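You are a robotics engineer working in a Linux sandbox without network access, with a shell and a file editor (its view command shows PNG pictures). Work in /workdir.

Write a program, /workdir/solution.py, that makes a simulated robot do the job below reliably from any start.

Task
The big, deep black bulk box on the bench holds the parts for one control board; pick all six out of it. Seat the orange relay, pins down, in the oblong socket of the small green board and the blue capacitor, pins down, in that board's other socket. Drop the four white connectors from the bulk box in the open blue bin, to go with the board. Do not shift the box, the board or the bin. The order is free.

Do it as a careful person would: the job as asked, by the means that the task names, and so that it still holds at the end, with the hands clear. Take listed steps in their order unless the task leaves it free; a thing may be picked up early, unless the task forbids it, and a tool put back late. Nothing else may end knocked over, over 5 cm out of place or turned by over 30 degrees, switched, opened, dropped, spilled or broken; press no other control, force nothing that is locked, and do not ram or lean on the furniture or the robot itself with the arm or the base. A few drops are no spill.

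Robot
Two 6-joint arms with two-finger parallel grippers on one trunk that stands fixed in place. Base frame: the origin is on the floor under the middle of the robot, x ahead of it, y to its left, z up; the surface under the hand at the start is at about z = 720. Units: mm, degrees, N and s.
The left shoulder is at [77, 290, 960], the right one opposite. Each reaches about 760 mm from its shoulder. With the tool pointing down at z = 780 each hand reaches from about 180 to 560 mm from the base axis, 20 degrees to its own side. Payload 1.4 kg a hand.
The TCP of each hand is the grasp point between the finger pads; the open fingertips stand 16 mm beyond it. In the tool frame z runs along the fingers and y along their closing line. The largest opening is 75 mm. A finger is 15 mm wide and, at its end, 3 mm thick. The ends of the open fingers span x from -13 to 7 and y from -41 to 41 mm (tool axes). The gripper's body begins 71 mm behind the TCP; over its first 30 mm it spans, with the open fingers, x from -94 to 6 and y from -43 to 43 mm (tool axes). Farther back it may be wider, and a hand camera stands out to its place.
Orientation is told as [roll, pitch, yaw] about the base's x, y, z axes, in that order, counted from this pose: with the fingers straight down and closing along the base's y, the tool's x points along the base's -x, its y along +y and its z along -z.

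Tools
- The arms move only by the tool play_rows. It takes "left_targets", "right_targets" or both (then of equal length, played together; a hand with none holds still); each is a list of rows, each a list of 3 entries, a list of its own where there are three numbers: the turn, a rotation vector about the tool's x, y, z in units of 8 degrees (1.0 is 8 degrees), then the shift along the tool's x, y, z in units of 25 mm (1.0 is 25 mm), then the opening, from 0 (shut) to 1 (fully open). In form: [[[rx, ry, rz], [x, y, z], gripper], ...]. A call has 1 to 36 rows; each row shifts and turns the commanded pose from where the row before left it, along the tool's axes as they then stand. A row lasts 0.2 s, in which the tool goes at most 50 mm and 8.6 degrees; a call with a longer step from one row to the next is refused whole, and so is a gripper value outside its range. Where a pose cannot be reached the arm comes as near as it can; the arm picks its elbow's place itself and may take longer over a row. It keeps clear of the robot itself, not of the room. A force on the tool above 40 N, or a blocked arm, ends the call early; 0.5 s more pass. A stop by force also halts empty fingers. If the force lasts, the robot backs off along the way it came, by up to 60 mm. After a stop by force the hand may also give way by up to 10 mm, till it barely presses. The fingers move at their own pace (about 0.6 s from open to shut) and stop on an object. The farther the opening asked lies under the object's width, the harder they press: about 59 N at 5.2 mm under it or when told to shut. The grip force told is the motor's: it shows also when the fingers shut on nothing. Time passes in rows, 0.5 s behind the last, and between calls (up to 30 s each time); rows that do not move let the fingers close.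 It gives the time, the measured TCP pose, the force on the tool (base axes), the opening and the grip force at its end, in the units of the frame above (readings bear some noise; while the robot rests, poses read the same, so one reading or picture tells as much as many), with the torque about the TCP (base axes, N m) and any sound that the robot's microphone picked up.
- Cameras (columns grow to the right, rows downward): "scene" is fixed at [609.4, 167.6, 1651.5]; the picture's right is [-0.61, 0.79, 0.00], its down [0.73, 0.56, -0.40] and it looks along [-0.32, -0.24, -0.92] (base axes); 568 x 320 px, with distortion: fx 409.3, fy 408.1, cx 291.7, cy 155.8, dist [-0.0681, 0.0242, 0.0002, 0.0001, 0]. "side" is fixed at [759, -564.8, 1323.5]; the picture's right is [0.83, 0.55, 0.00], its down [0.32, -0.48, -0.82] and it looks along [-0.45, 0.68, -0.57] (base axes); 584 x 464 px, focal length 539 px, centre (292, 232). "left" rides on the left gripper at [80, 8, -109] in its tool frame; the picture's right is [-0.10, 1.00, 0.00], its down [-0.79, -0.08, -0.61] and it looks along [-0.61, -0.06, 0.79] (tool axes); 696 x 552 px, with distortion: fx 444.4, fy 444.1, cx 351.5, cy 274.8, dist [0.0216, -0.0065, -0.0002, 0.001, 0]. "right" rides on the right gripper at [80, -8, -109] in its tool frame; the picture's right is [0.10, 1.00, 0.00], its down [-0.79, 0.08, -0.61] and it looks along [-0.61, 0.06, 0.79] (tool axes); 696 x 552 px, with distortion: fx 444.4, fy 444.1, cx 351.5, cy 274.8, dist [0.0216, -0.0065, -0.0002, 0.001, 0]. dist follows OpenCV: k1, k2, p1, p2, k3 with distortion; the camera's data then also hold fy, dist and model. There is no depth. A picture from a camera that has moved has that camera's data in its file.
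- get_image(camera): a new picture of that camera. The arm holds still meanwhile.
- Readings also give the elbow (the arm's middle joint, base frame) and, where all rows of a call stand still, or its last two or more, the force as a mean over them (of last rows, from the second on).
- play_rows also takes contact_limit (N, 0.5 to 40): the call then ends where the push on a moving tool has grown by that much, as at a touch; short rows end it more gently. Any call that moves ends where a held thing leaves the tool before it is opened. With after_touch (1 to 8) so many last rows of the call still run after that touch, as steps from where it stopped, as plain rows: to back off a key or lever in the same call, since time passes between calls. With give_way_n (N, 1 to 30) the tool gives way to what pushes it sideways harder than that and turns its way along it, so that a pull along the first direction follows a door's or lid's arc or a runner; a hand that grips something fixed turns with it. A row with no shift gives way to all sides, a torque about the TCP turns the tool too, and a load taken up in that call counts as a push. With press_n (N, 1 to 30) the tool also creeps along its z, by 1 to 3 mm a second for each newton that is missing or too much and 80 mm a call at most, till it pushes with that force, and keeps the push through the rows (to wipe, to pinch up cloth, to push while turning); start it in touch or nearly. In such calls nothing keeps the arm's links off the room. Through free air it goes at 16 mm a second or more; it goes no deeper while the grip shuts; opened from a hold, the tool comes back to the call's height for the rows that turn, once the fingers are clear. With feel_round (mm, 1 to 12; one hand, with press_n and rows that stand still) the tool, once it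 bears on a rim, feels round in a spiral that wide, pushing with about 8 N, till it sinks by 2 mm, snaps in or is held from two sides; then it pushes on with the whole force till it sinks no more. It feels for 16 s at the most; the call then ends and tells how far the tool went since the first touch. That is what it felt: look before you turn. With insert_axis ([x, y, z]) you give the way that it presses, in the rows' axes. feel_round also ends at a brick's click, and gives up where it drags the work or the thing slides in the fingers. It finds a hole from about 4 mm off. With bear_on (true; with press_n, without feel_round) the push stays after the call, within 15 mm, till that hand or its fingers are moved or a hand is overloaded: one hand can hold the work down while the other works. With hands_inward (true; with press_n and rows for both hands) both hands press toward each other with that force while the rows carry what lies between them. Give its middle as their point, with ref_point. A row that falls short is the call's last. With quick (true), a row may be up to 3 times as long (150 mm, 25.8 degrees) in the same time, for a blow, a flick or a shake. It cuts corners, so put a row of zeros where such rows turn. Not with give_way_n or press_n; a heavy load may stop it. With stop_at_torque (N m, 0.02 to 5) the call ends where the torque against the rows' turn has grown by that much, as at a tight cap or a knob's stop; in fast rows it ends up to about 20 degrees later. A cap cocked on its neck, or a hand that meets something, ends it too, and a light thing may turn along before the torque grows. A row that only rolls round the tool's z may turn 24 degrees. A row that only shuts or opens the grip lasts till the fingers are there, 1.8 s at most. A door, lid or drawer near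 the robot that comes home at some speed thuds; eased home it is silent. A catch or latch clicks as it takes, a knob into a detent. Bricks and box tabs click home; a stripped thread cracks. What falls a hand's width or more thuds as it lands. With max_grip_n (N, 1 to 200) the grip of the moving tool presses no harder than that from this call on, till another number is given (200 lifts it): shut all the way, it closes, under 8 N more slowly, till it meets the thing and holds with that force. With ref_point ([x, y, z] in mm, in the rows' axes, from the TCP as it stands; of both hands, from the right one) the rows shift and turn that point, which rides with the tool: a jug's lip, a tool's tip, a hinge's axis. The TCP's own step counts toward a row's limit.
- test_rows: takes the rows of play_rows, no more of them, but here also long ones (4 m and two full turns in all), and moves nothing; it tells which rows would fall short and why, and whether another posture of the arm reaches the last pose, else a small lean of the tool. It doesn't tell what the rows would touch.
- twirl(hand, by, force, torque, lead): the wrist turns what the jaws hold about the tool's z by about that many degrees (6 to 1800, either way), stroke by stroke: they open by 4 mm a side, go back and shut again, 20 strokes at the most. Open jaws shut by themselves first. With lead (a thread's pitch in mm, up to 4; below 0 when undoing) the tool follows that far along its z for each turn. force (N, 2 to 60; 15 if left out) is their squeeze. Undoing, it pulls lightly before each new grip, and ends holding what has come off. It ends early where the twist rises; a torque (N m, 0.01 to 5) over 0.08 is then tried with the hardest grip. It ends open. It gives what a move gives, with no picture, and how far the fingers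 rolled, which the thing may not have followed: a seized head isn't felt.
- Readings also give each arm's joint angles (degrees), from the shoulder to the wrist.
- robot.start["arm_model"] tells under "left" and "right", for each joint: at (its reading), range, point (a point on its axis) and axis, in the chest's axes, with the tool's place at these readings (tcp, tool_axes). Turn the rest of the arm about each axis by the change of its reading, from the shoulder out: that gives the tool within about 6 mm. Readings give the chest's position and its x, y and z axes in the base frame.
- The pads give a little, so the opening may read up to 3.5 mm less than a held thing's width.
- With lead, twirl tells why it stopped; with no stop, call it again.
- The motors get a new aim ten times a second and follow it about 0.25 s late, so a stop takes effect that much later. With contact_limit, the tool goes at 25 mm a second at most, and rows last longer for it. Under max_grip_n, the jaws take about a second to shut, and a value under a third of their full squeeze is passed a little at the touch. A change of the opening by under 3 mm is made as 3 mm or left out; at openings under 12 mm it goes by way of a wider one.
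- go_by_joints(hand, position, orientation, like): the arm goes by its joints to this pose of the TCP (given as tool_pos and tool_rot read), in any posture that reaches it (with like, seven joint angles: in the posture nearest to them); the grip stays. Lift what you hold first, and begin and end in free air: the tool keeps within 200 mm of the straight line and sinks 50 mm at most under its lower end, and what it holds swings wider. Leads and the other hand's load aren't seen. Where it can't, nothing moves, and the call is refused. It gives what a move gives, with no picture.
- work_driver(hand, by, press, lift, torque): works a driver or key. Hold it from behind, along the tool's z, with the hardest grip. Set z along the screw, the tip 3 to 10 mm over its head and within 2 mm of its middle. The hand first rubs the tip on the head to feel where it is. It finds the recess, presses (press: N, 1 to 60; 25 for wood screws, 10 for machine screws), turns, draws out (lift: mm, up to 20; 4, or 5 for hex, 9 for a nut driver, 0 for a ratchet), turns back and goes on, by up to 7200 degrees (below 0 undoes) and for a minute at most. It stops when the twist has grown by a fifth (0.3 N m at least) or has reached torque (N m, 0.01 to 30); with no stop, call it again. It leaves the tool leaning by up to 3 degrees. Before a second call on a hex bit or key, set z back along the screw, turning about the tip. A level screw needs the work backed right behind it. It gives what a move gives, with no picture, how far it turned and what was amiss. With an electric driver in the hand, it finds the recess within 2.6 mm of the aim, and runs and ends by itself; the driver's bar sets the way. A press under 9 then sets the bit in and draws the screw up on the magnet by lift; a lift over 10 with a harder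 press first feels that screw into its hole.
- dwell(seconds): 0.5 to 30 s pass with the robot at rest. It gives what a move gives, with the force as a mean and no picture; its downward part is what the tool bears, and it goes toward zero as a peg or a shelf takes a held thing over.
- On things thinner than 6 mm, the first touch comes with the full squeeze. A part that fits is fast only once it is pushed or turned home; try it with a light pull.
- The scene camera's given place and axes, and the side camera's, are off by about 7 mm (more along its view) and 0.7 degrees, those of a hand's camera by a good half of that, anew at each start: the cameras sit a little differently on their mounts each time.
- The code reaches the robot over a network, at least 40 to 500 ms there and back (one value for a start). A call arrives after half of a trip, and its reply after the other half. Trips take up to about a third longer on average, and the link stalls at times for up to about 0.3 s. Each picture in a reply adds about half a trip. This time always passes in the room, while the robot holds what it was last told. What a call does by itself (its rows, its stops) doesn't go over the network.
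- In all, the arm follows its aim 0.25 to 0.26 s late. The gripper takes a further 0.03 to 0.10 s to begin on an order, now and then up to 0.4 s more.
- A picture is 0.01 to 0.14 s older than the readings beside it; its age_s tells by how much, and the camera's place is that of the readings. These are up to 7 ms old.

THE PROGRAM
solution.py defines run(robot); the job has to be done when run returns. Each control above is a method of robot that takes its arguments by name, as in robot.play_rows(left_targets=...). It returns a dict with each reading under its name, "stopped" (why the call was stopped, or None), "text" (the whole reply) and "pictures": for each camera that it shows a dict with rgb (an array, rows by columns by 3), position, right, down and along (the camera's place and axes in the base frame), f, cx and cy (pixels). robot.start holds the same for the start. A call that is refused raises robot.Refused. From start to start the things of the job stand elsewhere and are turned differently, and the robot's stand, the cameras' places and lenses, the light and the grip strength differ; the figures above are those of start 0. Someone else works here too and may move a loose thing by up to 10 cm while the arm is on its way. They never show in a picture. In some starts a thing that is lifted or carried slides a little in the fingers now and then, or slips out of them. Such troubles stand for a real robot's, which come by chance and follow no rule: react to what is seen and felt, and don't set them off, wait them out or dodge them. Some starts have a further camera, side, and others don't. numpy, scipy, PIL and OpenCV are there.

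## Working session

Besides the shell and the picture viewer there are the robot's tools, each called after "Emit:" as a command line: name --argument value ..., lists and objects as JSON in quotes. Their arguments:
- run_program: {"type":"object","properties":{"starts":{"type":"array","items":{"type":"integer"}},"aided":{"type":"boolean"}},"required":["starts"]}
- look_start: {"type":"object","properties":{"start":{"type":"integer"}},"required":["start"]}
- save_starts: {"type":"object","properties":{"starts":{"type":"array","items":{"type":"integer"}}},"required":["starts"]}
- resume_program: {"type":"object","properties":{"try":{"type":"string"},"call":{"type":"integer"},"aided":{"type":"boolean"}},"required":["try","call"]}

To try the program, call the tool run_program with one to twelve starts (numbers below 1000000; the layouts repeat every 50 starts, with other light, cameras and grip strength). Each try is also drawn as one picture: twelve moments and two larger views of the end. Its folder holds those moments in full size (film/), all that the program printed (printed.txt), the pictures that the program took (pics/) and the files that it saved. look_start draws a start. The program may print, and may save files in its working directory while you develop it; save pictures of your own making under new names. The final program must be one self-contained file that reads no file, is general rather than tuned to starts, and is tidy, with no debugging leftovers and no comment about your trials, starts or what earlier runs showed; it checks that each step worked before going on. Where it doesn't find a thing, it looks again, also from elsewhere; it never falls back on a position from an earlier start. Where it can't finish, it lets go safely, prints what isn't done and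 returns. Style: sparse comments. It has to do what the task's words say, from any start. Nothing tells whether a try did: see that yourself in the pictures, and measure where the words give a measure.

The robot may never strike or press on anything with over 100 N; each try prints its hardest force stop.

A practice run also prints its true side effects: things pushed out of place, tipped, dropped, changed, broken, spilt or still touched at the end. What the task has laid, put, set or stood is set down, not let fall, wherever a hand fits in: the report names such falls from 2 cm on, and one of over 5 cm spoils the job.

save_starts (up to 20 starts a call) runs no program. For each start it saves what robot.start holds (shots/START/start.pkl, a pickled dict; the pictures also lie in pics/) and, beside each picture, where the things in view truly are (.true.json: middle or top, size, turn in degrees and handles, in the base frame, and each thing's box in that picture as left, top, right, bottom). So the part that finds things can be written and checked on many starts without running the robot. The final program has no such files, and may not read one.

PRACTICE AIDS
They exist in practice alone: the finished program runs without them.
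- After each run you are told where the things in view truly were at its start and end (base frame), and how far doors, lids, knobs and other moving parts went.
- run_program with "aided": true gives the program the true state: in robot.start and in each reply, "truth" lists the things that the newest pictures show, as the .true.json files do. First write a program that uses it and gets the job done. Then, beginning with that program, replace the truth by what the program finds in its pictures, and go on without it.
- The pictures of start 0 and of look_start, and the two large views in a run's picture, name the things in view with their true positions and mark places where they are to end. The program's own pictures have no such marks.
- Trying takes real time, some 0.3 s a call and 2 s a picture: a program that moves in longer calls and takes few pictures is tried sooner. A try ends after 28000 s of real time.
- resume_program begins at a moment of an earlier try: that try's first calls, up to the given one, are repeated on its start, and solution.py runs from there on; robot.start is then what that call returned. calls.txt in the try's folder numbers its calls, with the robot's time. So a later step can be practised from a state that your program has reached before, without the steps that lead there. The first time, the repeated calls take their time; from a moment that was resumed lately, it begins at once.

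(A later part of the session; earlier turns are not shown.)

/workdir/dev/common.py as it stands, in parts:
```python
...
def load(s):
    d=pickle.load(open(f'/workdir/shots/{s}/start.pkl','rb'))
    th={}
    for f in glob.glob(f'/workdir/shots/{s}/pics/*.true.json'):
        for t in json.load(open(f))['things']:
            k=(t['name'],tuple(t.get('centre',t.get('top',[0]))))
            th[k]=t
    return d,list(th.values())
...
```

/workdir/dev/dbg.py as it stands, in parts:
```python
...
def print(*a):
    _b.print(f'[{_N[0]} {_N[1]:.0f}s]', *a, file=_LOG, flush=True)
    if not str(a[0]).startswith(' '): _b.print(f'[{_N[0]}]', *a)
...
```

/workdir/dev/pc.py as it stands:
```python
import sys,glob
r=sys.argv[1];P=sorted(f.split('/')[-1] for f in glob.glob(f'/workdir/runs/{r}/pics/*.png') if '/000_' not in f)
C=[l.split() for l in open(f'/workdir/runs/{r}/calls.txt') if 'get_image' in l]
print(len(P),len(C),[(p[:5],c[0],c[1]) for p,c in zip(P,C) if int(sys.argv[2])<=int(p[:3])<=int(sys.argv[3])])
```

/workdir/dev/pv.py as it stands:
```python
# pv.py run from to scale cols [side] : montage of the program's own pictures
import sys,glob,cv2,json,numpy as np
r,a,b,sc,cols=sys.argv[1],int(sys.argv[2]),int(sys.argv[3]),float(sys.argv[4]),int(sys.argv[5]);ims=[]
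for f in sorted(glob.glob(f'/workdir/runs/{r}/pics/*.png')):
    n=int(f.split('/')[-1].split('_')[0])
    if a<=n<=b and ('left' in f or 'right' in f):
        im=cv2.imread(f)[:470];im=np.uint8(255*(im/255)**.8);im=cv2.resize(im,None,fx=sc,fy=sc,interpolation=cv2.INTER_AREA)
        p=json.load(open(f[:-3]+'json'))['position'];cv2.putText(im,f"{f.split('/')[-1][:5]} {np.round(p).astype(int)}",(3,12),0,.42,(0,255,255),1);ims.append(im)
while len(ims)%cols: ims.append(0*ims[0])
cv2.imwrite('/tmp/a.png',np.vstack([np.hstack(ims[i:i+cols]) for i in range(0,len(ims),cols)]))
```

Emit:
run_program --starts '[624,625,626,627,628,629,630,631,632,633,634,635]'

```text
start 624: the program ran to its end; ended at 403 s after 223 calls; force stops 0; side effects: none; picture: runs/050_start624/film.png
truly, at the start (base frame, mm): orange relay middle [360.0, 55.0, 736.0], turned -90.0 degrees; green board relay socket top [340.0, -219.0, 728.0], turned 159.0 degrees; blue capacitor middle [420.0, 55.0, 738.0], turned -90.0 degrees; green board capacitor socket top [284.0, -197.0, 728.0], turned 159.0 degrees; white connector middle [420.0, 150.0, 732.0], turned -70.0 degrees; blue parts bin middle [595.0, -40.0, 745.0], turned -90.0 degrees; white connector middle [425.0, 110.0, 732.0], turned -20.0 degrees; white connector middle [365.0, 150.0, 732.0], turned -90.0 degrees; white connector middle [360.0, 110.0, 732.0], turned -45.0 degrees; black bulk box middle [380.0, 110.0, 762.0], turned 0.0 degrees; green control board middle [312.0, -195.0, 727.0], turned 159.0 degrees; board brush middle [560.0, 130.0, 736.0], turned 0.0 degrees; parts scale tare button middle [554.0, 235.0, 739.0], slid to -0.0 (shut 0.0, open 2.0); sponge middle [580.0, -210.0, 736.0];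 flux remover spray button middle [670.0, 135.0, 862.0], slid to -0.0 (shut 0.0, open 3.0); job card middle [400.0, 450.0, 720.0], turned -90.0 degrees
truly, at the end (base frame, mm): orange relay middle [338.0, -219.0, 740.0], turned -21.0 degrees; green board relay socket top [339.0, -219.0, 728.0], turned 159.0 degrees; blue capacitor middle [284.0, -198.0, 742.0], turned 110.0 degrees; green board capacitor socket top [283.0, -197.0, 728.0], turned 159.0 degrees; white connector middle [616.0, -55.0, 733.0], turned -165.0 degrees; blue parts bin middle [595.0, -40.0, 745.0], turned -90.0 degrees; white connector middle [585.0, -25.0, 733.0], turned -153.0 degrees; white connector middle [586.0, -51.0, 733.0], turned -16.0 degrees; white connector middle [593.0, -110.0, 732.0], turned 85.0 degrees; job card middle [400.0, 450.0, 720.0], turned -90.0 degrees; green control board middle [311.0, -195.0, 727.0], turned 159.0 degrees; blue wiping cloth middle [482.0, -592.0, 801.0], its own corners [[359.0, -466.0, 801.0], [355.0, -705.0, 802.0], [596.0, -712.0, 801.0], [601.0, -473.0, 801.0]], 100% lying open; parts scale tare button middle [554.0, 235.0, 739.0], slid to -0.0 (shut 0.0, open 2.0); black bulk box middle [379.0, 105.0, 762.0], turned 0.0 degrees; blue ink pad middle [400.0, 600.0, 726.0], turned -90.0 degrees; sponge middle [580.0, -210.0, 736.0]
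truly, parts that move: parts scale tare button slides from 0 (shut) to 2 (open) mm: -0 at the start, -0 to -0 on the way, -0 at the end; flux remover spray button slides from 0 (shut) to 3 (open) mm: -0 at the start, -0 to -0 on the way, -0 at the end; print button slides from 0 (shut) to 3 (open) mm: -0 at the start, -0 to -0 on the way, -0 at the end; label printer switch turns from 0 (shut) to 60 (open) degrees: 0 at the start, 0 to 0 on the way, 0 at the end; top cabinet drawer slides from 0 (shut) to 420 (open) mm: 0 at the start, 0 to 0 on the way, 0 at the end

start 625: the program ran to its end; ended at 464 s after 231 calls; force stops 0; side effects: none; picture: runs/050_start625/film.png
truly, at the start (base frame, mm): orange relay middle [310.0, 105.0, 736.0], turned -90.0 degrees; green board relay socket top [310.0, -126.0, 728.0], turned 99.0 degrees; blue capacitor middle [370.0, 105.0, 738.0], turned -90.0 degrees; green board capacitor socket top [300.0, -66.0, 728.0], turned 99.0 degrees; white connector middle [370.0, 200.0, 732.0], turned -70.0 degrees; blue parts bin middle [545.0, 10.0, 745.0], turned -90.0 degrees; white connector middle [375.0, 160.0, 732.0], turned -20.0 degrees; white connector middle [315.0, 200.0, 732.0], turned -90.0 degrees; white connector middle [310.0, 160.0, 732.0], turned -45.0 degrees; green control board middle [316.0, -89.0, 727.0], turned 99.0 degrees; black bulk box middle [330.0, 160.0, 762.0], turned 0.0 degrees; parts scale tare button middle [504.0, 285.0, 739.0], slid to -0.0 (shut 0.0, open 2.0); board brush middle [510.0, 180.0, 736.0], turned 0.0 degrees; flux remover spray button middle [620.0, 185.0, 862.0], slid to -0.0 (shut 0.0, open 3.0); job card middle [350.0, 500.0, 720.0], turned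 -90.0 degrees; flux remover can middle [620.0, 185.0, 785.0], turned -90.0 degrees
truly, at the end (base frame, mm): orange relay middle [310.0, -126.0, 740.0], turned -81.0 degrees; green board relay socket top [310.0, -126.0, 728.0], turned 99.0 degrees; blue capacitor middle [299.0, -67.0, 742.0], turned 72.0 degrees; green board capacitor socket top [300.0, -66.0, 728.0], turned 99.0 degrees; white connector middle [518.0, -27.0, 732.0], turned 74.0 degrees; blue parts bin middle [545.0, 10.0, 745.0], turned -90.0 degrees; white connector middle [574.0, 27.0, 731.0], turned -122.0 degrees; white connector middle [542.0, -47.0, 732.0], turned -36.0 degrees; white connector middle [544.0, 8.0, 732.0], turned 46.0 degrees; blue wiping cloth middle [432.0, -542.0, 801.0], its own corners [[309.0, -416.0, 801.0], [305.0, -655.0, 802.0], [546.0, -662.0, 801.0], [551.0, -423.0, 801.0]], 100% lying open; parts scale tare button middle [504.0, 285.0, 739.0], slid to -0.0 (shut 0.0, open 2.0); job card middle [350.0, 500.0, 720.0], turned -90.0 degrees; black bulk box middle [330.0, 160.0, 762.0], turned 0.0 degrees; board brush middle [510.0, 180.0, 736.0], turned 0.0 degrees; flux remover spray button middle [620.0, 185.0, 862.0], slid to -0.0 (shut 0.0, open 3.0); parts scale middle [590.0, 340.0, 729.0], turned -90.0 degrees
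truly, parts that move: parts scale tare button slides from 0 (shut) to 2 (open) mm: -0 at the start, -0 to -0 on the way, -0 at the end; flux remover spray button slides from 0 (shut) to 3 (open) mm: -0 at the start, -0 to -0 on the way, -0 at the end; print button slides from 0 (shut) to 3 (open) mm: -0 at the start, -0 to -0 on the way, -0 at the end; label printer switch turns from 0 (shut) to 60 (open) degrees: 0 at the start, 0 to 0 on the way, 0 at the end; top cabinet drawer slides from 0 (shut) to 420 (open) mm: 0 at the start, 0 to 0 on the way, 0 at the end

start 626: the program ran to its end; ended at 686 s after 311 calls; force stops 0; side effects: none; picture: runs/050_start626/film.png
truly, at the start (base frame, mm): orange relay middle [410.0, 105.0, 736.0], turned -90.0 degrees; green board relay socket top [404.0, -107.0, 728.0], turned -51.0 degrees; blue capacitor middle [470.0, 105.0, 738.0], turned -90.0 degrees; green board capacitor socket top [442.0, -154.0, 728.0], turned -51.0 degrees; white connector middle [470.0, 200.0, 732.0], turned -70.0 degrees; blue parts bin middle [645.0, 10.0, 745.0], turned -90.0 degrees; white connector middle [475.0, 160.0, 732.0], turned -20.0 degrees; white connector middle [415.0, 200.0, 732.0], turned -90.0 degrees; white connector middle [410.0, 160.0, 732.0], turned -45.0 degrees; black bulk box middle [430.0, 160.0, 762.0], turned 0.0 degrees; green control board middle [417.0, -142.0, 727.0], turned -51.0 degrees; board brush middle [610.0, 180.0, 736.0], turned 0.0 degrees; parts scale tare button middle [604.0, 285.0, 739.0], slid to -0.0 (shut 0.0, open 2.0); flux remover spray button middle [720.0, 185.0, 862.0], slid to -0.0 (shut 0.0, open 3.0); job card middle [450.0, 500.0, 720.0], turned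 -90.0 degrees; flux remover can middle [720.0, 185.0, 785.0], turned -90.0 degrees
truly, at the end (base frame, mm): orange relay middle [404.0, -107.0, 740.0], turned 129.0 degrees; green board relay socket top [404.0, -107.0, 728.0], turned -51.0 degrees; blue capacitor middle [441.0, -155.0, 742.0], turned -110.0 degrees; green board capacitor socket top [442.0, -154.0, 728.0], turned -51.0 degrees; white connector middle [617.0, -56.0, 731.0], turned -178.0 degrees; blue parts bin middle [645.0, 10.0, 745.0], turned -90.0 degrees; white connector middle [638.0, 75.0, 731.0], turned 103.0 degrees; white connector middle [658.0, -59.0, 732.0], turned 55.0 degrees; white connector middle [656.0, 3.0, 733.0], turned 38.0 degrees; black bulk box middle [431.0, 160.0, 762.0], turned 0.0 degrees; job card middle [450.0, 500.0, 720.0], turned -90.0 degrees; blue wiping cloth middle [532.0, -542.0, 801.0], its own corners [[409.0, -416.0, 801.0], [405.0, -655.0, 802.0], [646.0, -662.0, 801.0], [651.0, -423.0, 801.0]], 100% lying open; green control board middle [417.0, -142.0, 727.0], turned -51.0 degrees; parts scale tare button middle [604.0, 285.0, 739.0], slid to -0.0 (shut 0.0, open 2.0); board brush middle [610.0, 180.0, 736.0], turned 0.0 degrees; top cabinet drawer middle [524.0, -540.0, 670.0], slid to 0.0 (shut 0.0, open 420.0)
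truly, parts that move: parts scale tare button slides from 0 (shut) to 2 (open) mm: -0 at the start, -0 to -0 on the way, -0 at the end; flux remover spray button slides from 0 (shut) to 3 (open) mm: -0 at the start, -0 to -0 on the way, -0 at the end; top cabinet drawer slides from 0 (shut) to 420 (open) mm: 0 at the start, 0 to 0 on the way, 0 at the end; print button slides from 0 (shut) to 3 (open) mm: -0 at the start, -0 to -0 on the way, -0 at the end; label printer switch turns from 0 (shut) to 60 (open) degrees: 0 at the start, 0 to 0 on the way, 0 at the end

start 627: the program ran to its end; ended at 441 s after 212 calls; force stops 0; side effects: none; picture: runs/050_start627/film.png
truly, at the start (base frame, mm): orange relay middle [360.0, 55.0, 736.0], turned -90.0 degrees; green board relay socket top [328.0, -250.0, 728.0], turned 112.0 degrees; blue capacitor middle [420.0, 55.0, 738.0], turned -90.0 degrees; green board capacitor socket top [306.0, -194.0, 728.0], turned 112.0 degrees; white connector middle [420.0, 150.0, 732.0], turned -70.0 degrees; blue parts bin middle [595.0, -40.0, 745.0], turned -90.0 degrees; white connector middle [425.0, 110.0, 732.0], turned -20.0 degrees; white connector middle [365.0, 150.0, 732.0], turned -90.0 degrees; white connector middle [360.0, 110.0, 732.0], turned -45.0 degrees; black bulk box middle [380.0, 110.0, 762.0], turned 0.0 degrees; green control board middle [326.0, -213.0, 727.0], turned 112.0 degrees; board brush middle [560.0, 130.0, 736.0], turned 0.0 degrees; parts scale tare button middle [554.0, 235.0, 739.0], slid to -0.0 (shut 0.0, open 2.0); sponge middle [580.0, -210.0, 736.0]; flux remover spray button middle [670.0, 135.0, 862.0], slid to -0.0 (shut 0.0, open 3.0); flux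 remover can middle [670.0, 135.0, 785.0], turned -90.0 degrees
truly, at the end (base frame, mm): orange relay middle [327.0, -251.0, 740.0], turned -68.0 degrees; green board relay socket top [328.0, -250.0, 728.0], turned 112.0 degrees; blue capacitor middle [306.0, -193.0, 742.0], turned -129.0 degrees; green board capacitor socket top [306.0, -194.0, 728.0], turned 112.0 degrees; white connector middle [573.0, -58.0, 733.0], turned -148.0 degrees; blue parts bin middle [595.0, -40.0, 745.0], turned -90.0 degrees; white connector middle [631.0, 30.0, 732.0], turned 73.0 degrees; white connector middle [589.0, -104.0, 732.0], turned -55.0 degrees; white connector middle [594.0, -61.0, 733.0], turned 69.0 degrees; job card middle [400.0, 450.0, 720.0], turned -90.0 degrees; green control board middle [326.0, -213.0, 727.0], turned 112.0 degrees; blue wiping cloth middle [482.0, -592.0, 801.0], its own corners [[359.0, -466.0, 801.0], [355.0, -705.0, 802.0], [596.0, -712.0, 801.0], [601.0, -473.0, 801.0]], 100% lying open; black bulk box middle [380.0, 110.0, 762.0], turned 0.0 degrees; parts scale tare button middle [554.0, 235.0, 739.0], slid to -0.0 (shut 0.0, open 2.0); blue ink pad middle [400.0, 600.0, 726.0], turned -90.0 degrees; sponge middle [580.0, -210.0, 736.0]
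truly, parts that move: parts scale tare button slides from 0 (shut) to 2 (open) mm: -0 at the start, -0 to -0 on the way, -0 at the end; flux remover spray button slides from 0 (shut) to 3 (open) mm: -0 at the start, -0 to -0 on the way, -0 at the end; print button slides from 0 (shut) to 3 (open) mm: -0 at the start, -0 to -0 on the way, -0 at the end; label printer switch turns from 0 (shut) to 60 (open) degrees: 0 at the start, 0 to 0 on the way, 0 at the end

start 628: the program ran to its end; ended at 409 s after 218 calls; force stops 0; side effects: none; picture: runs/050_start628/film.png
truly, at the start (base frame, mm): orange relay middle [310.0, 5.0, 736.0], turned -90.0 degrees; green board relay socket top [407.0, -165.0, 728.0], turned -165.0 degrees; blue capacitor middle [370.0, 5.0, 738.0], turned -90.0 degrees; green board capacitor socket top [349.0, -180.0, 728.0], turned -165.0 degrees; white connector middle [370.0, 100.0, 732.0], turned -70.0 degrees; blue parts bin middle [545.0, -90.0, 745.0], turned -90.0 degrees; white connector middle [375.0, 60.0, 732.0], turned -20.0 degrees; white connector middle [315.0, 100.0, 732.0], turned -90.0 degrees; white connector middle [310.0, 60.0, 732.0], turned -45.0 degrees; black bulk box middle [330.0, 60.0, 762.0], turned 0.0 degrees; green control board middle [370.0, -162.0, 727.0], turned -165.0 degrees; board brush middle [510.0, 80.0, 736.0], turned 0.0 degrees; parts scale tare button middle [504.0, 185.0, 739.0], slid to -0.0 (shut 0.0, open 2.0); flux remover spray button middle [620.0, 85.0, 862.0], slid to -0.0 (shut 0.0, open 3.0); sponge middle [530.0, -260.0, 736.0]; flux remover can middle [620.0, 85.0, 785.0], turned -90.0 degrees
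truly, at the end (base frame, mm): orange relay middle [407.0, -165.0, 740.0], turned -166.0 degrees; green board relay socket top [407.0, -165.0, 728.0], turned -165.0 degrees; blue capacitor middle [349.0, -181.0, 742.0], turned 104.0 degrees; green board capacitor socket top [349.0, -180.0, 728.0], turned -165.0 degrees; white connector middle [532.0, -36.0, 732.0], turned -88.0 degrees; blue parts bin middle [545.0, -90.0, 745.0], turned -90.0 degrees; white connector middle [530.0, -100.0, 731.0], turned -105.0 degrees; white connector middle [529.0, -63.0, 732.0], turned 124.0 degrees; white connector middle [551.0, -157.0, 731.0], turned 46.0 degrees; job card middle [350.0, 400.0, 720.0], turned -90.0 degrees; green control board middle [370.0, -162.0, 727.0], turned -165.0 degrees; blue ink pad middle [350.0, 550.0, 726.0], turned -90.0 degrees; sponge middle [530.0, -260.0, 736.0]; parts scale tare button middle [504.0, 185.0, 739.0], slid to -0.0 (shut 0.0, open 2.0); blue wiping cloth middle [432.0, -642.0, 801.0], its own corners [[309.0, -516.0, 801.0], [305.0, -755.0, 802.0], [546.0, -762.0, 801.0], [551.0, -523.0, 801.0]], 100% lying open; parts scale middle [590.0, 240.0, 729.0], turned -90.0 degrees
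truly, parts that move: parts scale tare button slides from 0 (shut) to 2 (open) mm: -0 at the start, -0 to -0 on the way, -0 at the end; flux remover spray button slides from 0 (shut) to 3 (open) mm: -0 at the start, -0 to -0 on the way, -0 at the end; print button slides from 0 (shut) to 3 (open) mm: -0 at the start, -0 to -0 on the way, -0 at the end; label printer switch turns from 0 (shut) to 60 (open) degrees: 0 at the start, 0 to 0 on the way, 0 at the end

start 629: the program ran to its end; ended at 477 s after 220 calls; force stops 0; side effects: none; picture: runs/050_start629/film.png
truly, at the start (base frame, mm): orange relay middle [360.0, 5.0, 736.0], turned -90.0 degrees; green board relay socket top [427.0, -196.0, 728.0], turned 162.0 degrees; blue capacitor middle [420.0, 5.0, 738.0], turned -90.0 degrees; green board capacitor socket top [369.0, -178.0, 728.0], turned 162.0 degrees; white connector middle [420.0, 100.0, 732.0], turned -70.0 degrees; blue parts bin middle [595.0, -90.0, 745.0], turned -90.0 degrees; white connector middle [425.0, 60.0, 732.0], turned -20.0 degrees; white connector middle [365.0, 100.0, 732.0], turned -90.0 degrees; white connector middle [360.0, 60.0, 732.0], turned -45.0 degrees; black bulk box middle [380.0, 60.0, 762.0], turned 0.0 degrees; green control board middle [397.0, -174.0, 727.0], turned 162.0 degrees; parts scale tare button middle [554.0, 185.0, 739.0], slid to -0.0 (shut 0.0, open 2.0); board brush middle [560.0, 80.0, 736.0], turned 0.0 degrees; flux remover spray button middle [670.0, 85.0, 862.0], slid to -0.0 (shut 0.0, open 3.0); sponge middle [580.0, -260.0, 736.0]; job card middle [400.0, 400.0, 720.0], turned -90.0 degrees
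truly, at the end (base frame, mm): orange relay middle [428.0, -196.0, 740.0], turned -18.0 degrees; green board relay socket top [427.0, -196.0, 728.0], turned 162.0 degrees; blue capacitor middle [369.0, -178.0, 742.0], turned 113.0 degrees; green board capacitor socket top [369.0, -178.0, 728.0], turned 162.0 degrees; white connector middle [583.0, -5.0, 732.0], turned 94.0 degrees; blue parts bin middle [595.0, -90.0, 745.0], turned -90.0 degrees; white connector middle [585.0, -99.0, 732.0], turned -109.0 degrees; white connector middle [574.0, -78.0, 731.0], turned 128.0 degrees; white connector middle [618.0, -149.0, 731.0], turned 178.0 degrees; job card middle [400.0, 400.0, 720.0], turned -90.0 degrees; green control board middle [397.0, -174.0, 727.0], turned 162.0 degrees; blue ink pad middle [400.0, 550.0, 726.0], turned -90.0 degrees; sponge middle [580.0, -260.0, 736.0]; parts scale tare button middle [554.0, 185.0, 739.0], slid to -0.0 (shut 0.0, open 2.0); blue wiping cloth middle [482.0, -642.0, 801.0], its own corners [[359.0, -516.0, 801.0], [355.0, -755.0, 802.0], [596.0, -762.0, 801.0], [601.0, -523.0, 801.0]], 100% lying open; black bulk box middle [380.0, 60.0, 762.0], turned 0.0 degrees
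truly, parts that move: parts scale tare button slides from 0 (shut) to 2 (open) mm: -0 at the start, -0 to -0 on the way, -0 at the end; flux remover spray button slides from 0 (shut) to 3 (open) mm: -0 at the start, -0 to -0 on the way, -0 at the end; print button slides from 0 (shut) to 3 (open) mm: -0 at the start, -0 to -0 on the way, -0 at the end; label printer switch turns from 0 (shut) to 60 (open) degrees: 0 at the start, 0 to 0 on the way, 0 at the end

start 630: the program ran to its end; ended at 401 s after 205 calls; force stops 0; side effects: none; picture: runs/050_start630/film.png
truly, at the start (base frame, mm): orange relay middle [310.0, 55.0, 736.0], turned -90.0 degrees; green board relay socket top [341.0, -175.0, 728.0], turned 31.0 degrees; blue capacitor middle [370.0, 55.0, 738.0], turned -90.0 degrees; green board capacitor socket top [392.0, -145.0, 728.0], turned 31.0 degrees; white connector middle [370.0, 150.0, 732.0], turned -70.0 degrees; blue parts bin middle [545.0, -40.0, 745.0], turned -90.0 degrees; white connector middle [375.0, 110.0, 732.0], turned -20.0 degrees; white connector middle [315.0, 150.0, 732.0], turned -90.0 degrees; white connector middle [310.0, 110.0, 732.0], turned -45.0 degrees; black bulk box middle [330.0, 110.0, 762.0], turned 0.0 degrees; green control board middle [377.0, -168.0, 727.0], turned 31.0 degrees; board brush middle [510.0, 130.0, 736.0], turned 0.0 degrees; parts scale tare button middle [504.0, 235.0, 739.0], slid to -0.0 (shut 0.0, open 2.0); flux remover spray button middle [620.0, 135.0, 862.0], slid to -0.0 (shut 0.0, open 3.0); sponge middle [530.0, -210.0, 736.0]; flux remover can middle [620.0, 135.0, 785.0], turned -90.0 degrees
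truly, at the end (base frame, mm): orange relay middle [339.0, -174.0, 740.0], turned -150.0 degrees; green board relay socket top [340.0, -175.0, 728.0], turned 30.0 degrees; blue capacitor middle [392.0, -144.0, 742.0], turned 155.0 degrees; green board capacitor socket top [392.0, -145.0, 728.0], turned 30.0 degrees; white connector middle [548.0, -101.0, 732.0], turned -105.0 degrees; blue parts bin middle [545.0, -40.0, 745.0], turned -90.0 degrees; white connector middle [542.0, 34.0, 732.0], turned -94.0 degrees; white connector middle [530.0, -75.0, 733.0], turned -180.0 degrees; white connector middle [550.0, -44.0, 731.0], turned -39.0 degrees; job card middle [350.0, 450.0, 720.0], turned -90.0 degrees; parts scale tare button middle [504.0, 235.0, 739.0], slid to -0.0 (shut 0.0, open 2.0); blue wiping cloth middle [432.0, -592.0, 801.0], its own corners [[310.0, -466.0, 801.0], [305.0, -705.0, 802.0], [547.0, -712.0, 801.0], [551.0, -473.0, 801.0]], 100% lying open; green control board middle [377.0, -167.0, 727.0], turned 30.0 degrees; black bulk box middle [330.0, 110.0, 762.0], turned 0.0 degrees; sponge middle [530.0, -210.0, 736.0]; parts scale middle [590.0, 290.0, 729.0], turned -90.0 degrees
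truly, parts that move: parts scale tare button slides from 0 (shut) to 2 (open) mm: -0 at the start, -0 to -0 on the way, -0 at the end; flux remover spray button slides from 0 (shut) to 3 (open) mm: -0 at the start, -0 to -0 on the way, -0 at the end; print button slides from 0 (shut) to 3 (open) mm: -0 at the start, -0 to -0 on the way, -0 at the end; label printer switch turns from 0 (shut) to 60 (open) degrees: 0 at the start, 0 to 0 on the way, 0 at the end

start 631: the program ran to its end; ended at 417 s after 219 calls; force stops 0; side effects: none; picture: runs/050_start631/film.png
truly, at the start (base frame, mm): orange relay middle [310.0, 105.0, 736.0], turned -90.0 degrees; green board relay socket top [299.0, -134.0, 728.0], turned -13.0 degrees; blue capacitor middle [370.0, 105.0, 738.0], turned -90.0 degrees; green board capacitor socket top [357.0, -147.0, 728.0], turned -13.0 degrees; white connector middle [370.0, 200.0, 732.0], turned -70.0 degrees; blue parts bin middle [545.0, 10.0, 745.0], turned -90.0 degrees; white connector middle [375.0, 160.0, 732.0], turned -20.0 degrees; white connector middle [315.0, 200.0, 732.0], turned -90.0 degrees; white connector middle [310.0, 160.0, 732.0], turned -45.0 degrees; black bulk box middle [330.0, 160.0, 762.0], turned 0.0 degrees; green control board middle [330.0, -153.0, 727.0], turned -13.0 degrees; parts scale tare button middle [504.0, 285.0, 739.0], slid to -0.0 (shut 0.0, open 2.0); board brush middle [510.0, 180.0, 736.0], turned 0.0 degrees; flux remover spray button middle [620.0, 185.0, 862.0], slid to -0.0 (shut 0.0, open 3.0); job card middle [350.0, 500.0, 720.0], turned -90.0 degrees; sponge middle [530.0, -160.0, 736.0]
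truly, at the end (base frame, mm): orange relay middle [298.0, -134.0, 740.0], turned 167.0 degrees; green board relay socket top [299.0, -134.0, 728.0], turned -13.0 degrees; blue capacitor middle [356.0, -147.0, 742.0], turned 177.0 degrees; green board capacitor socket top [357.0, -147.0, 728.0], turned -13.0 degrees; white connector middle [576.0, 7.0, 731.0], turned -138.0 degrees; blue parts bin middle [545.0, 10.0, 745.0], turned -90.0 degrees; white connector middle [570.0, 43.0, 731.0], turned -134.0 degrees; white connector middle [545.0, -47.0, 732.0], turned -23.0 degrees; white connector middle [561.0, 21.0, 731.0], turned 49.0 degrees; blue wiping cloth middle [432.0, -542.0, 801.0], its own corners [[309.0, -416.0, 801.0], [305.0, -655.0, 802.0], [546.0, -662.0, 801.0], [551.0, -423.0, 801.0]], 100% lying open; parts scale tare button middle [504.0, 285.0, 739.0], slid to -0.0 (shut 0.0, open 2.0); black bulk box middle [330.0, 160.0, 762.0], turned 0.0 degrees; green control board middle [330.0, -153.0, 727.0], turned -13.0 degrees; board brush middle [510.0, 180.0, 736.0], turned 0.0 degrees; flux remover spray button middle [620.0, 185.0, 862.0], slid to -0.0 (shut 0.0, open 3.0); parts scale middle [590.0, 340.0, 729.0], turned -90.0 degrees
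truly, parts that move: parts scale tare button slides from 0 (shut) to 2 (open) mm: -0 at the start, -0 to -0 on the way, -0 at the end; flux remover spray button slides from 0 (shut) to 3 (open) mm: -0 at the start, -0 to -0 on the way, -0 at the end; print button slides from 0 (shut) to 3 (open) mm: -0 at the start, -0 to -0 on the way, -0 at the end; label printer switch turns from 0 (shut) to 60 (open) degrees: 0 at the start, 0 to 0 on the way, 0 at the end; top cabinet drawer slides from 0 (shut) to 420 (open) mm: 0 at the start, 0 to 0 on the way, 0 at the end

start 632: the program ran to its end; ended at 424 s after 220 calls; force stops 0; side effects: none; picture: runs/050_start632/film.png
truly, at the start (base frame, mm): orange relay middle [360.0, 105.0, 736.0], turned -90.0 degrees; green board relay socket top [306.0, -131.0, 728.0], turned 86.0 degrees; blue capacitor middle [420.0, 105.0, 738.0], turned -90.0 degrees; green board capacitor socket top [310.0, -71.0, 728.0], turned 86.0 degrees; white connector middle [420.0, 200.0, 732.0], turned -70.0 degrees; blue parts bin middle [595.0, 10.0, 745.0], turned -90.0 degrees; white connector middle [425.0, 160.0, 732.0], turned -20.0 degrees; white connector middle [365.0, 200.0, 732.0], turned -90.0 degrees; white connector middle [360.0, 160.0, 732.0], turned -45.0 degrees; black bulk box middle [380.0, 160.0, 762.0], turned 0.0 degrees; green control board middle [320.0, -97.0, 727.0], turned 86.0 degrees; board brush middle [560.0, 180.0, 736.0], turned 0.0 degrees; flux remover spray button middle [670.0, 185.0, 862.0], slid to -0.0 (shut 0.0, open 3.0); flux remover can middle [670.0, 185.0, 785.0], turned -90.0 degrees; job card middle [400.0, 500.0, 720.0], turned -90.0 degrees; parts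 scale middle [640.0, 340.0, 729.0], turned -90.0 degrees
truly, at the end (base frame, mm): orange relay middle [305.0, -131.0, 740.0], turned -94.0 degrees; green board relay socket top [306.0, -131.0, 728.0], turned 86.0 degrees; blue capacitor middle [309.0, -72.0, 742.0], turned 100.0 degrees; green board capacitor socket top [310.0, -71.0, 728.0], turned 86.0 degrees; white connector middle [641.0, -16.0, 731.0], turned -157.0 degrees; blue parts bin middle [595.0, 10.0, 745.0], turned -90.0 degrees; white connector middle [574.0, 36.0, 732.0], turned -167.0 degrees; white connector middle [604.0, -1.0, 732.0], turned -126.0 degrees; white connector middle [620.0, -47.0, 732.0], turned 72.0 degrees; blue wiping cloth middle [482.0, -542.0, 801.0], its own corners [[360.0, -416.0, 801.0], [355.0, -655.0, 802.0], [597.0, -662.0, 801.0], [601.0, -423.0, 801.0]], 100% lying open; black bulk box middle [380.0, 160.0, 762.0], turned 0.0 degrees; job card middle [400.0, 500.0, 720.0], turned -90.0 degrees; parts scale tare button middle [554.0, 285.0, 739.0], slid to -0.0 (shut 0.0, open 2.0); green control board middle [320.0, -97.0, 727.0], turned 86.0 degrees; board brush middle [560.0, 180.0, 736.0], turned 0.0 degrees; top cabinet drawer middle [474.0, -540.0, 670.0], slid to 0.0 (shut 0.0, open 420.0)
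truly, parts that move: flux remover spray button slides from 0 (shut) to 3 (open) mm: -0 at the start, -0 to -0 on the way, -0 at the end; top cabinet drawer slides from 0 (shut) to 420 (open) mm: 0 at the start, 0 to 0 on the way, 0 at the end; parts scale tare button slides from 0 (shut) to 2 (open) mm: -0 at the start, -0 to -0 on the way, -0 at the end; print button slides from 0 (shut) to 3 (open) mm: -0 at the start, -0 to -0 on the way, -0 at the end; label printer switch turns from 0 (shut) to 60 (open) degrees: 0 at the start, 0 to 0 on the way, 0 at the end

start 633: the program ran to its end; ended at 331 s after 187 calls; force stops 0; side effects: none; picture: runs/050_start633/film.png
truly, at the start (base frame, mm): orange relay middle [310.0, 55.0, 736.0], turned -90.0 degrees; green board relay socket top [295.0, -227.0, 728.0], turned 76.0 degrees; blue capacitor middle [370.0, 55.0, 738.0], turned -90.0 degrees; green board capacitor socket top [309.0, -169.0, 728.0], turned 76.0 degrees; white connector middle [370.0, 150.0, 732.0], turned -70.0 degrees; blue parts bin middle [545.0, -40.0, 745.0], turned -90.0 degrees; white connector middle [375.0, 110.0, 732.0], turned -20.0 degrees; white connector middle [315.0, 150.0, 732.0], turned -90.0 degrees; white connector middle [310.0, 110.0, 732.0], turned -45.0 degrees; black bulk box middle [330.0, 110.0, 762.0], turned 0.0 degrees; green control board middle [315.0, -196.0, 727.0], turned 76.0 degrees; parts scale tare button middle [504.0, 235.0, 739.0], slid to -0.0 (shut 0.0, open 2.0); board brush middle [510.0, 130.0, 736.0], turned 0.0 degrees; flux remover spray button middle [620.0, 135.0, 862.0], slid to -0.0 (shut 0.0, open 3.0); sponge middle [530.0, -210.0, 736.0]; flux remover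 can middle [620.0, 135.0, 785.0], turned -90.0 degrees
truly, at the end (base frame, mm): orange relay middle [294.0, -227.0, 740.0], turned -103.0 degrees; green board relay socket top [295.0, -227.0, 728.0], turned 76.0 degrees; blue capacitor middle [308.0, -169.0, 742.0], turned -174.0 degrees; green board capacitor socket top [309.0, -169.0, 728.0], turned 76.0 degrees; white connector middle [558.0, 6.0, 731.0], turned -168.0 degrees; blue parts bin middle [545.0, -40.0, 745.0], turned -90.0 degrees; white connector middle [525.0, -107.0, 732.0], turned 101.0 degrees; white connector middle [554.0, -76.0, 731.0], turned -121.0 degrees; white connector middle [566.0, -48.0, 731.0], turned -59.0 degrees; job card middle [350.0, 450.0, 720.0], turned -90.0 degrees; green control board middle [315.0, -196.0, 727.0], turned 76.0 degrees; parts scale tare button middle [504.0, 235.0, 739.0], slid to -0.0 (shut 0.0, open 2.0); blue wiping cloth middle [432.0, -592.0, 801.0], its own corners [[309.0, -466.0, 801.0], [305.0, -705.0, 802.0], [546.0, -712.0, 801.0], [551.0, -473.0, 801.0]], 100% lying open; black bulk box middle [330.0, 110.0, 762.0], turned 0.0 degrees; sponge middle [530.0, -210.0, 736.0]; blue ink pad middle [350.0, 600.0, 726.0], turned -90.0 degrees
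truly, parts that move: parts scale tare button slides from 0 (shut) to 2 (open) mm: -0 at the start, -0 to -0 on the way, -0 at the end; flux remover spray button slides from 0 (shut) to 3 (open) mm: -0 at the start, -0 to -0 on the way, -0 at the end; print button slides from 0 (shut) to 3 (open) mm: -0 at the start, -0 to -0 on the way, -0 at the end; label printer switch turns from 0 (shut) to 60 (open) degrees: 0 at the start, 0 to 0 on the way, 0 at the end

start 634: the program ran to its end; ended at 411 s after 223 calls; force stops 0; side effects: none; picture: runs/050_start634/film.png
truly, at the start (base frame, mm): orange relay middle [360.0, 55.0, 736.0], turned -90.0 degrees; green board relay socket top [322.0, -181.0, 728.0], turned 10.0 degrees; blue capacitor middle [420.0, 55.0, 738.0], turned -90.0 degrees; green board capacitor socket top [382.0, -171.0, 728.0], turned 10.0 degrees; white connector middle [420.0, 150.0, 732.0], turned -70.0 degrees; blue parts bin middle [595.0, -40.0, 745.0], turned -90.0 degrees; white connector middle [425.0, 110.0, 732.0], turned -20.0 degrees; white connector middle [365.0, 150.0, 732.0], turned -90.0 degrees; white connector middle [360.0, 110.0, 732.0], turned -45.0 degrees; green control board middle [359.0, -187.0, 727.0], turned 10.0 degrees; black bulk box middle [380.0, 110.0, 762.0], turned 0.0 degrees; sponge middle [580.0, -210.0, 736.0]; board brush middle [560.0, 130.0, 736.0], turned 0.0 degrees; parts scale tare button middle [554.0, 235.0, 739.0], slid to -0.0 (shut 0.0, open 2.0); flux remover spray button middle [670.0, 135.0, 862.0], slid to -0.0 (shut 0.0, open 3.0); job card middle [400.0, 450.0, 720.0], turned -90.0 degrees
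truly, at the end (base frame, mm): orange relay middle [323.0, -181.0, 740.0], turned -170.0 degrees; green board relay socket top [322.0, -181.0, 728.0], turned 10.0 degrees; blue capacitor middle [381.0, -170.0, 742.0], turned 138.0 degrees; green board capacitor socket top [382.0, -171.0, 728.0], turned 10.0 degrees; white connector middle [628.0, -104.0, 732.0], turned 124.0 degrees; blue parts bin middle [595.0, -40.0, 745.0], turned -90.0 degrees; white connector middle [618.0, 10.0, 731.0], turned 132.0 degrees; white connector middle [581.0, -87.0, 733.0], turned -35.0 degrees; white connector middle [616.0, -50.0, 731.0], turned -80.0 degrees; job card middle [400.0, 450.0, 720.0], turned -90.0 degrees; green control board middle [359.0, -187.0, 727.0], turned 10.0 degrees; blue wiping cloth middle [482.0, -592.0, 801.0], its own corners [[360.0, -466.0, 801.0], [355.0, -705.0, 802.0], [597.0, -712.0, 801.0], [601.0, -473.0, 801.0]], 100% lying open; parts scale tare button middle [554.0, 235.0, 739.0], slid to -0.0 (shut 0.0, open 2.0); black bulk box middle [380.0, 110.0, 762.0], turned 0.0 degrees; blue ink pad middle [400.0, 600.0, 726.0], turned -90.0 degrees; sponge middle [580.0, -210.0, 736.0]
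truly, parts that move: parts scale tare button slides from 0 (shut) to 2 (open) mm: -0 at the start, -0 to -0 on the way, -0 at the end; flux remover spray button slides from 0 (shut) to 3 (open) mm: -0 at the start, -0 to -0 on the way, -0 at the end; top cabinet drawer slides from 0 (shut) to 420 (open) mm: 0 at the start, 0 to 0 on the way, 0 at the end; print button slides from 0 (shut) to 3 (open) mm: -0 at the start, -0 to -0 on the way, -0 at the end; label printer switch turns from 0 (shut) to 60 (open) degrees: 0 at the start, 0 to 0 on the way, 0 at the end

start 635: the program ran to its end; ended at 422 s after 235 calls; force stops 0; side effects: none; picture: runs/050_start635/film.png
truly, at the start (base frame, mm): orange relay middle [360.0, 55.0, 736.0], turned -90.0 degrees; green board relay socket top [378.0, -140.0, 728.0], turned -135.0 degrees; blue capacitor middle [420.0, 55.0, 738.0], turned -90.0 degrees; green board capacitor socket top [336.0, -182.0, 728.0], turned -135.0 degrees; white connector middle [420.0, 150.0, 732.0], turned -70.0 degrees; blue parts bin middle [595.0, -40.0, 745.0], turned -90.0 degrees; white connector middle [425.0, 110.0, 732.0], turned -20.0 degrees; white connector middle [365.0, 150.0, 732.0], turned -90.0 degrees; white connector middle [360.0, 110.0, 732.0], turned -45.0 degrees; black bulk box middle [380.0, 110.0, 762.0], turned 0.0 degrees; green control board middle [345.0, -156.0, 727.0], turned -135.0 degrees; board brush middle [560.0, 130.0, 736.0], turned 0.0 degrees; parts scale tare button middle [554.0, 235.0, 739.0], slid to -0.0 (shut 0.0, open 2.0); sponge middle [580.0, -210.0, 736.0]; flux remover spray button middle [670.0, 135.0, 862.0], slid to -0.0 (shut 0.0, open 3.0); job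 card middle [400.0, 450.0, 720.0], turned -90.0 degrees
truly, at the end (base frame, mm): orange relay middle [378.0, -139.0, 740.0], turned -134.0 degrees; green board relay socket top [378.0, -140.0, 728.0], turned -135.0 degrees; blue capacitor middle [336.0, -183.0, 742.0], turned 101.0 degrees; green board capacitor socket top [336.0, -182.0, 728.0], turned -135.0 degrees; white connector middle [569.0, -13.0, 731.0], turned -50.0 degrees; blue parts bin middle [595.0, -40.0, 745.0], turned -90.0 degrees; white connector middle [623.0, 44.0, 731.0], turned 14.0 degrees; white connector middle [604.0, -94.0, 731.0], turned 169.0 degrees; white connector middle [609.0, -42.0, 731.0], turned -5.0 degrees; job card middle [400.0, 450.0, 720.0], turned -90.0 degrees; green control board middle [345.0, -156.0, 727.0], turned -135.0 degrees; blue wiping cloth middle [482.0, -592.0, 801.0], its own corners [[359.0, -466.0, 801.0], [355.0, -705.0, 802.0], [596.0, -712.0, 801.0], [601.0, -473.0, 801.0]], 100% lying open; parts scale tare button middle [554.0, 235.0, 739.0], slid to -0.0 (shut 0.0, open 2.0); black bulk box middle [379.0, 104.0, 762.0], turned 0.0 degrees; blue ink pad middle [400.0, 600.0, 726.0], turned -90.0 degrees; sponge middle [580.0, -210.0, 736.0]
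truly, parts that move: parts scale tare button slides from 0 (shut) to 2 (open) mm: -0 at the start, -0 to -0 on the way, -0 at the end; flux remover spray button slides from 0 (shut) to 3 (open) mm: -0 at the start, -0 to -0 on the way, -0 at the end; print button slides from 0 (shut) to 3 (open) mm: -0 at the start, -0 to -0 on the way, -0 at the end; label printer switch turns from 0 (shut) to 60 (open) degrees: 0 at the start, 0 to 0 on the way, 0 at the end
```

```bash
cd /workdir/dev; cp ../solution.py solution_050.py; cat ../runs/050_*/printed.txt; cat > low.py <<'E'
# camera poses close over the box's rim, by told pose against the true box
import glob,json,sys,numpy as np
from sol import *
BX={s:next(t['centre'] for t in (lambda d:d if isinstance(d,list) else d['things'])(json.load(open(f'/workdir/shots/{s}/pics/000_scene.true.json'))) if 'bulk' in t['name']) for s in range(50)}
for d in sorted(sum([glob.glob(f'/workdir/runs/{a}*') for a in sys.argv[1:]],[])):
    b=np.array(BX[int(d.split('start')[1])%50]);o=[]
    for f in sorted(glob.glob(d+'/pics/*t.json')):
        j=json.load(open(f));p=np.array(j['position'])-[b[0],b[1],805];e=(abs(p[:2])-[120,140]).max()
        if np.hypot(e,p[2])<42: o.append((np.hypot(e,p[2]),f"{f.split('/')[-1][:5]} out{e:.0f} up{p[2]:.0f} el{np.degrees(np.arcsin(-j['along'][2])):.0f}"))
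    if o: print(d[-3:],*[a[1]+';' for a in sorted(o)[:3]])
E
python3 low.py 041 042 043 050
```

```text
340 194_l out-6 up32 el43;
341 215_l out16 up32 el43; 201_l out-8 up36 el45; 020_r out22 up35 el36;
342 049_r out-1 up5 el18; 270_r out-6 up31 el27; 053_r out-2 up33 el18;
343 139_r out14 up29 el30; 244_r out11 up35 el41;
345 207_l out-8 up34 el42; 243_r out23 up33 el43;
347 215_l out6 up21 el37; 220_l out5 up23 el38; 225_l out2 up40 el37;
348 071_r out34 up18 el29; 150_r out-2 up38 el44; 277_r out8 up38 el44;
349 022_r out10 up32 el38; 028_r out9 up33 el37; 266_l out-11 up34 el42;
400 233_l out-10 up31 el43; 214_r out-3 up34 el29; 238_l out-13 up34 el43;
401 200_l out-9 up39 el47; 205_l out-12 up39 el47;
402 199_l out-11 up32 el43;
403 256_l out-4 up34 el43;
405 214_l out-9 up35 el44; 227_l out11 up35 el44;
406 206_l out-9 up37 el45;
407 195_r out-30 up26 el35;
408 080_r out-0 up34 el39;
410 212_l out-3 up32 el43;
411 254_l out8 up37 el44; 271_r out6 up39 el44; 240_l out-5 up40 el46;
514 218_l out-1 up32 el43; 213_l out1 up34 el43;
515 181_r out-7 up31 el33; 201_l out-16 up34 el41;
516 263_l out-8 up38 el45;
517 228_l out12 up21 el37; 234_l out12 up37 el37; 089_r out21 up34 el36;
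518 175_r out12 up25 el36; 297_r out15 up26 el36; 236_r out4 up36 el43;
520 216_l out-5 up37 el46;
521 213_l out-6 up32 el43; 249_r out21 up36 el45; 243_r out24 up34 el45;
522 212_r out0 up30 el28;
523 254_l out-12 up36 el45;
624 206_l out-9 up30 el41;
625 214_l out-13 up35 el44; 228_l out20 up33 el43;
626 060_r out15 up21 el27; 304_l out-6 up35 el43; 207_r out13 up36 el43;
627 191_l out-12 up34 el42; 196_l out-13 up34 el43;
631 217_l out8 up32 el44; 203_l out-8 up37 el47; 233_r out8 up37 el43;
632 068_r out12 up30 el35; 199_l out-7 up34 el42; 204_l out-10 up35 el43;
633 196_r out10 up40 el45;
634 205_l out-10 up38 el45;
635 206_l out-9 up32 el42; 200_l out-9 up33 el42;
```

```bash
cd /workdir/dev; python3 pc.py 050_start624 192 222; python3 pc.py 050_start635 190 222; ls ../runs/050_start624/pics/000* ../runs/050_start635/pics/000*.png | grep side; python3 pv.py 050_start624 197 214 0.42 5; cp /tmp/a.png /tmp/b.png; python3 pv.py 050_start635 195 212 0.42 5; python3 -c "
import cv2,numpy as np;cv2.imwrite('/tmp/a.png',np.vstack([cv2.imread('/tmp/b.png'),cv2.imread('/tmp/a.png')]))"
```

```text
86 86 [('195_l', '163', '293.4'), ('198_l', '165', '296.8'), ('200_l', '167', '300.7'), ('202_l', '169', '303.4'), ('204_l', '171', '305.8'), ('206_l', '173', '308.6'), ('212_l', '178', '316.2'), ('215_l', '181', '323.2'), ('217_l', '183', '327.2'), ('220_l', '185', '329.5')]
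88 88 [('190_l', '159', '285.0'), ('193_l', '161', '288.9'), ('195_l', '163', '291.6'), ('197_l', '165', '294.0'), ('200_l', '168', '299.0'), ('202_l', '170', '301.4'), ('206_l', '173', '306.5'), ('211_l', '178', '314.6'), ('215_l', '181', '321.6'), ('217_l', '183', '325.6'), ('219_l', '185', '327.9'), ('222_l', '188', '331.9')]
../runs/050_start624/pics/000_side.json
../runs/050_start624/pics/000_side.png
../runs/050_start635/pics/000_side.png
```

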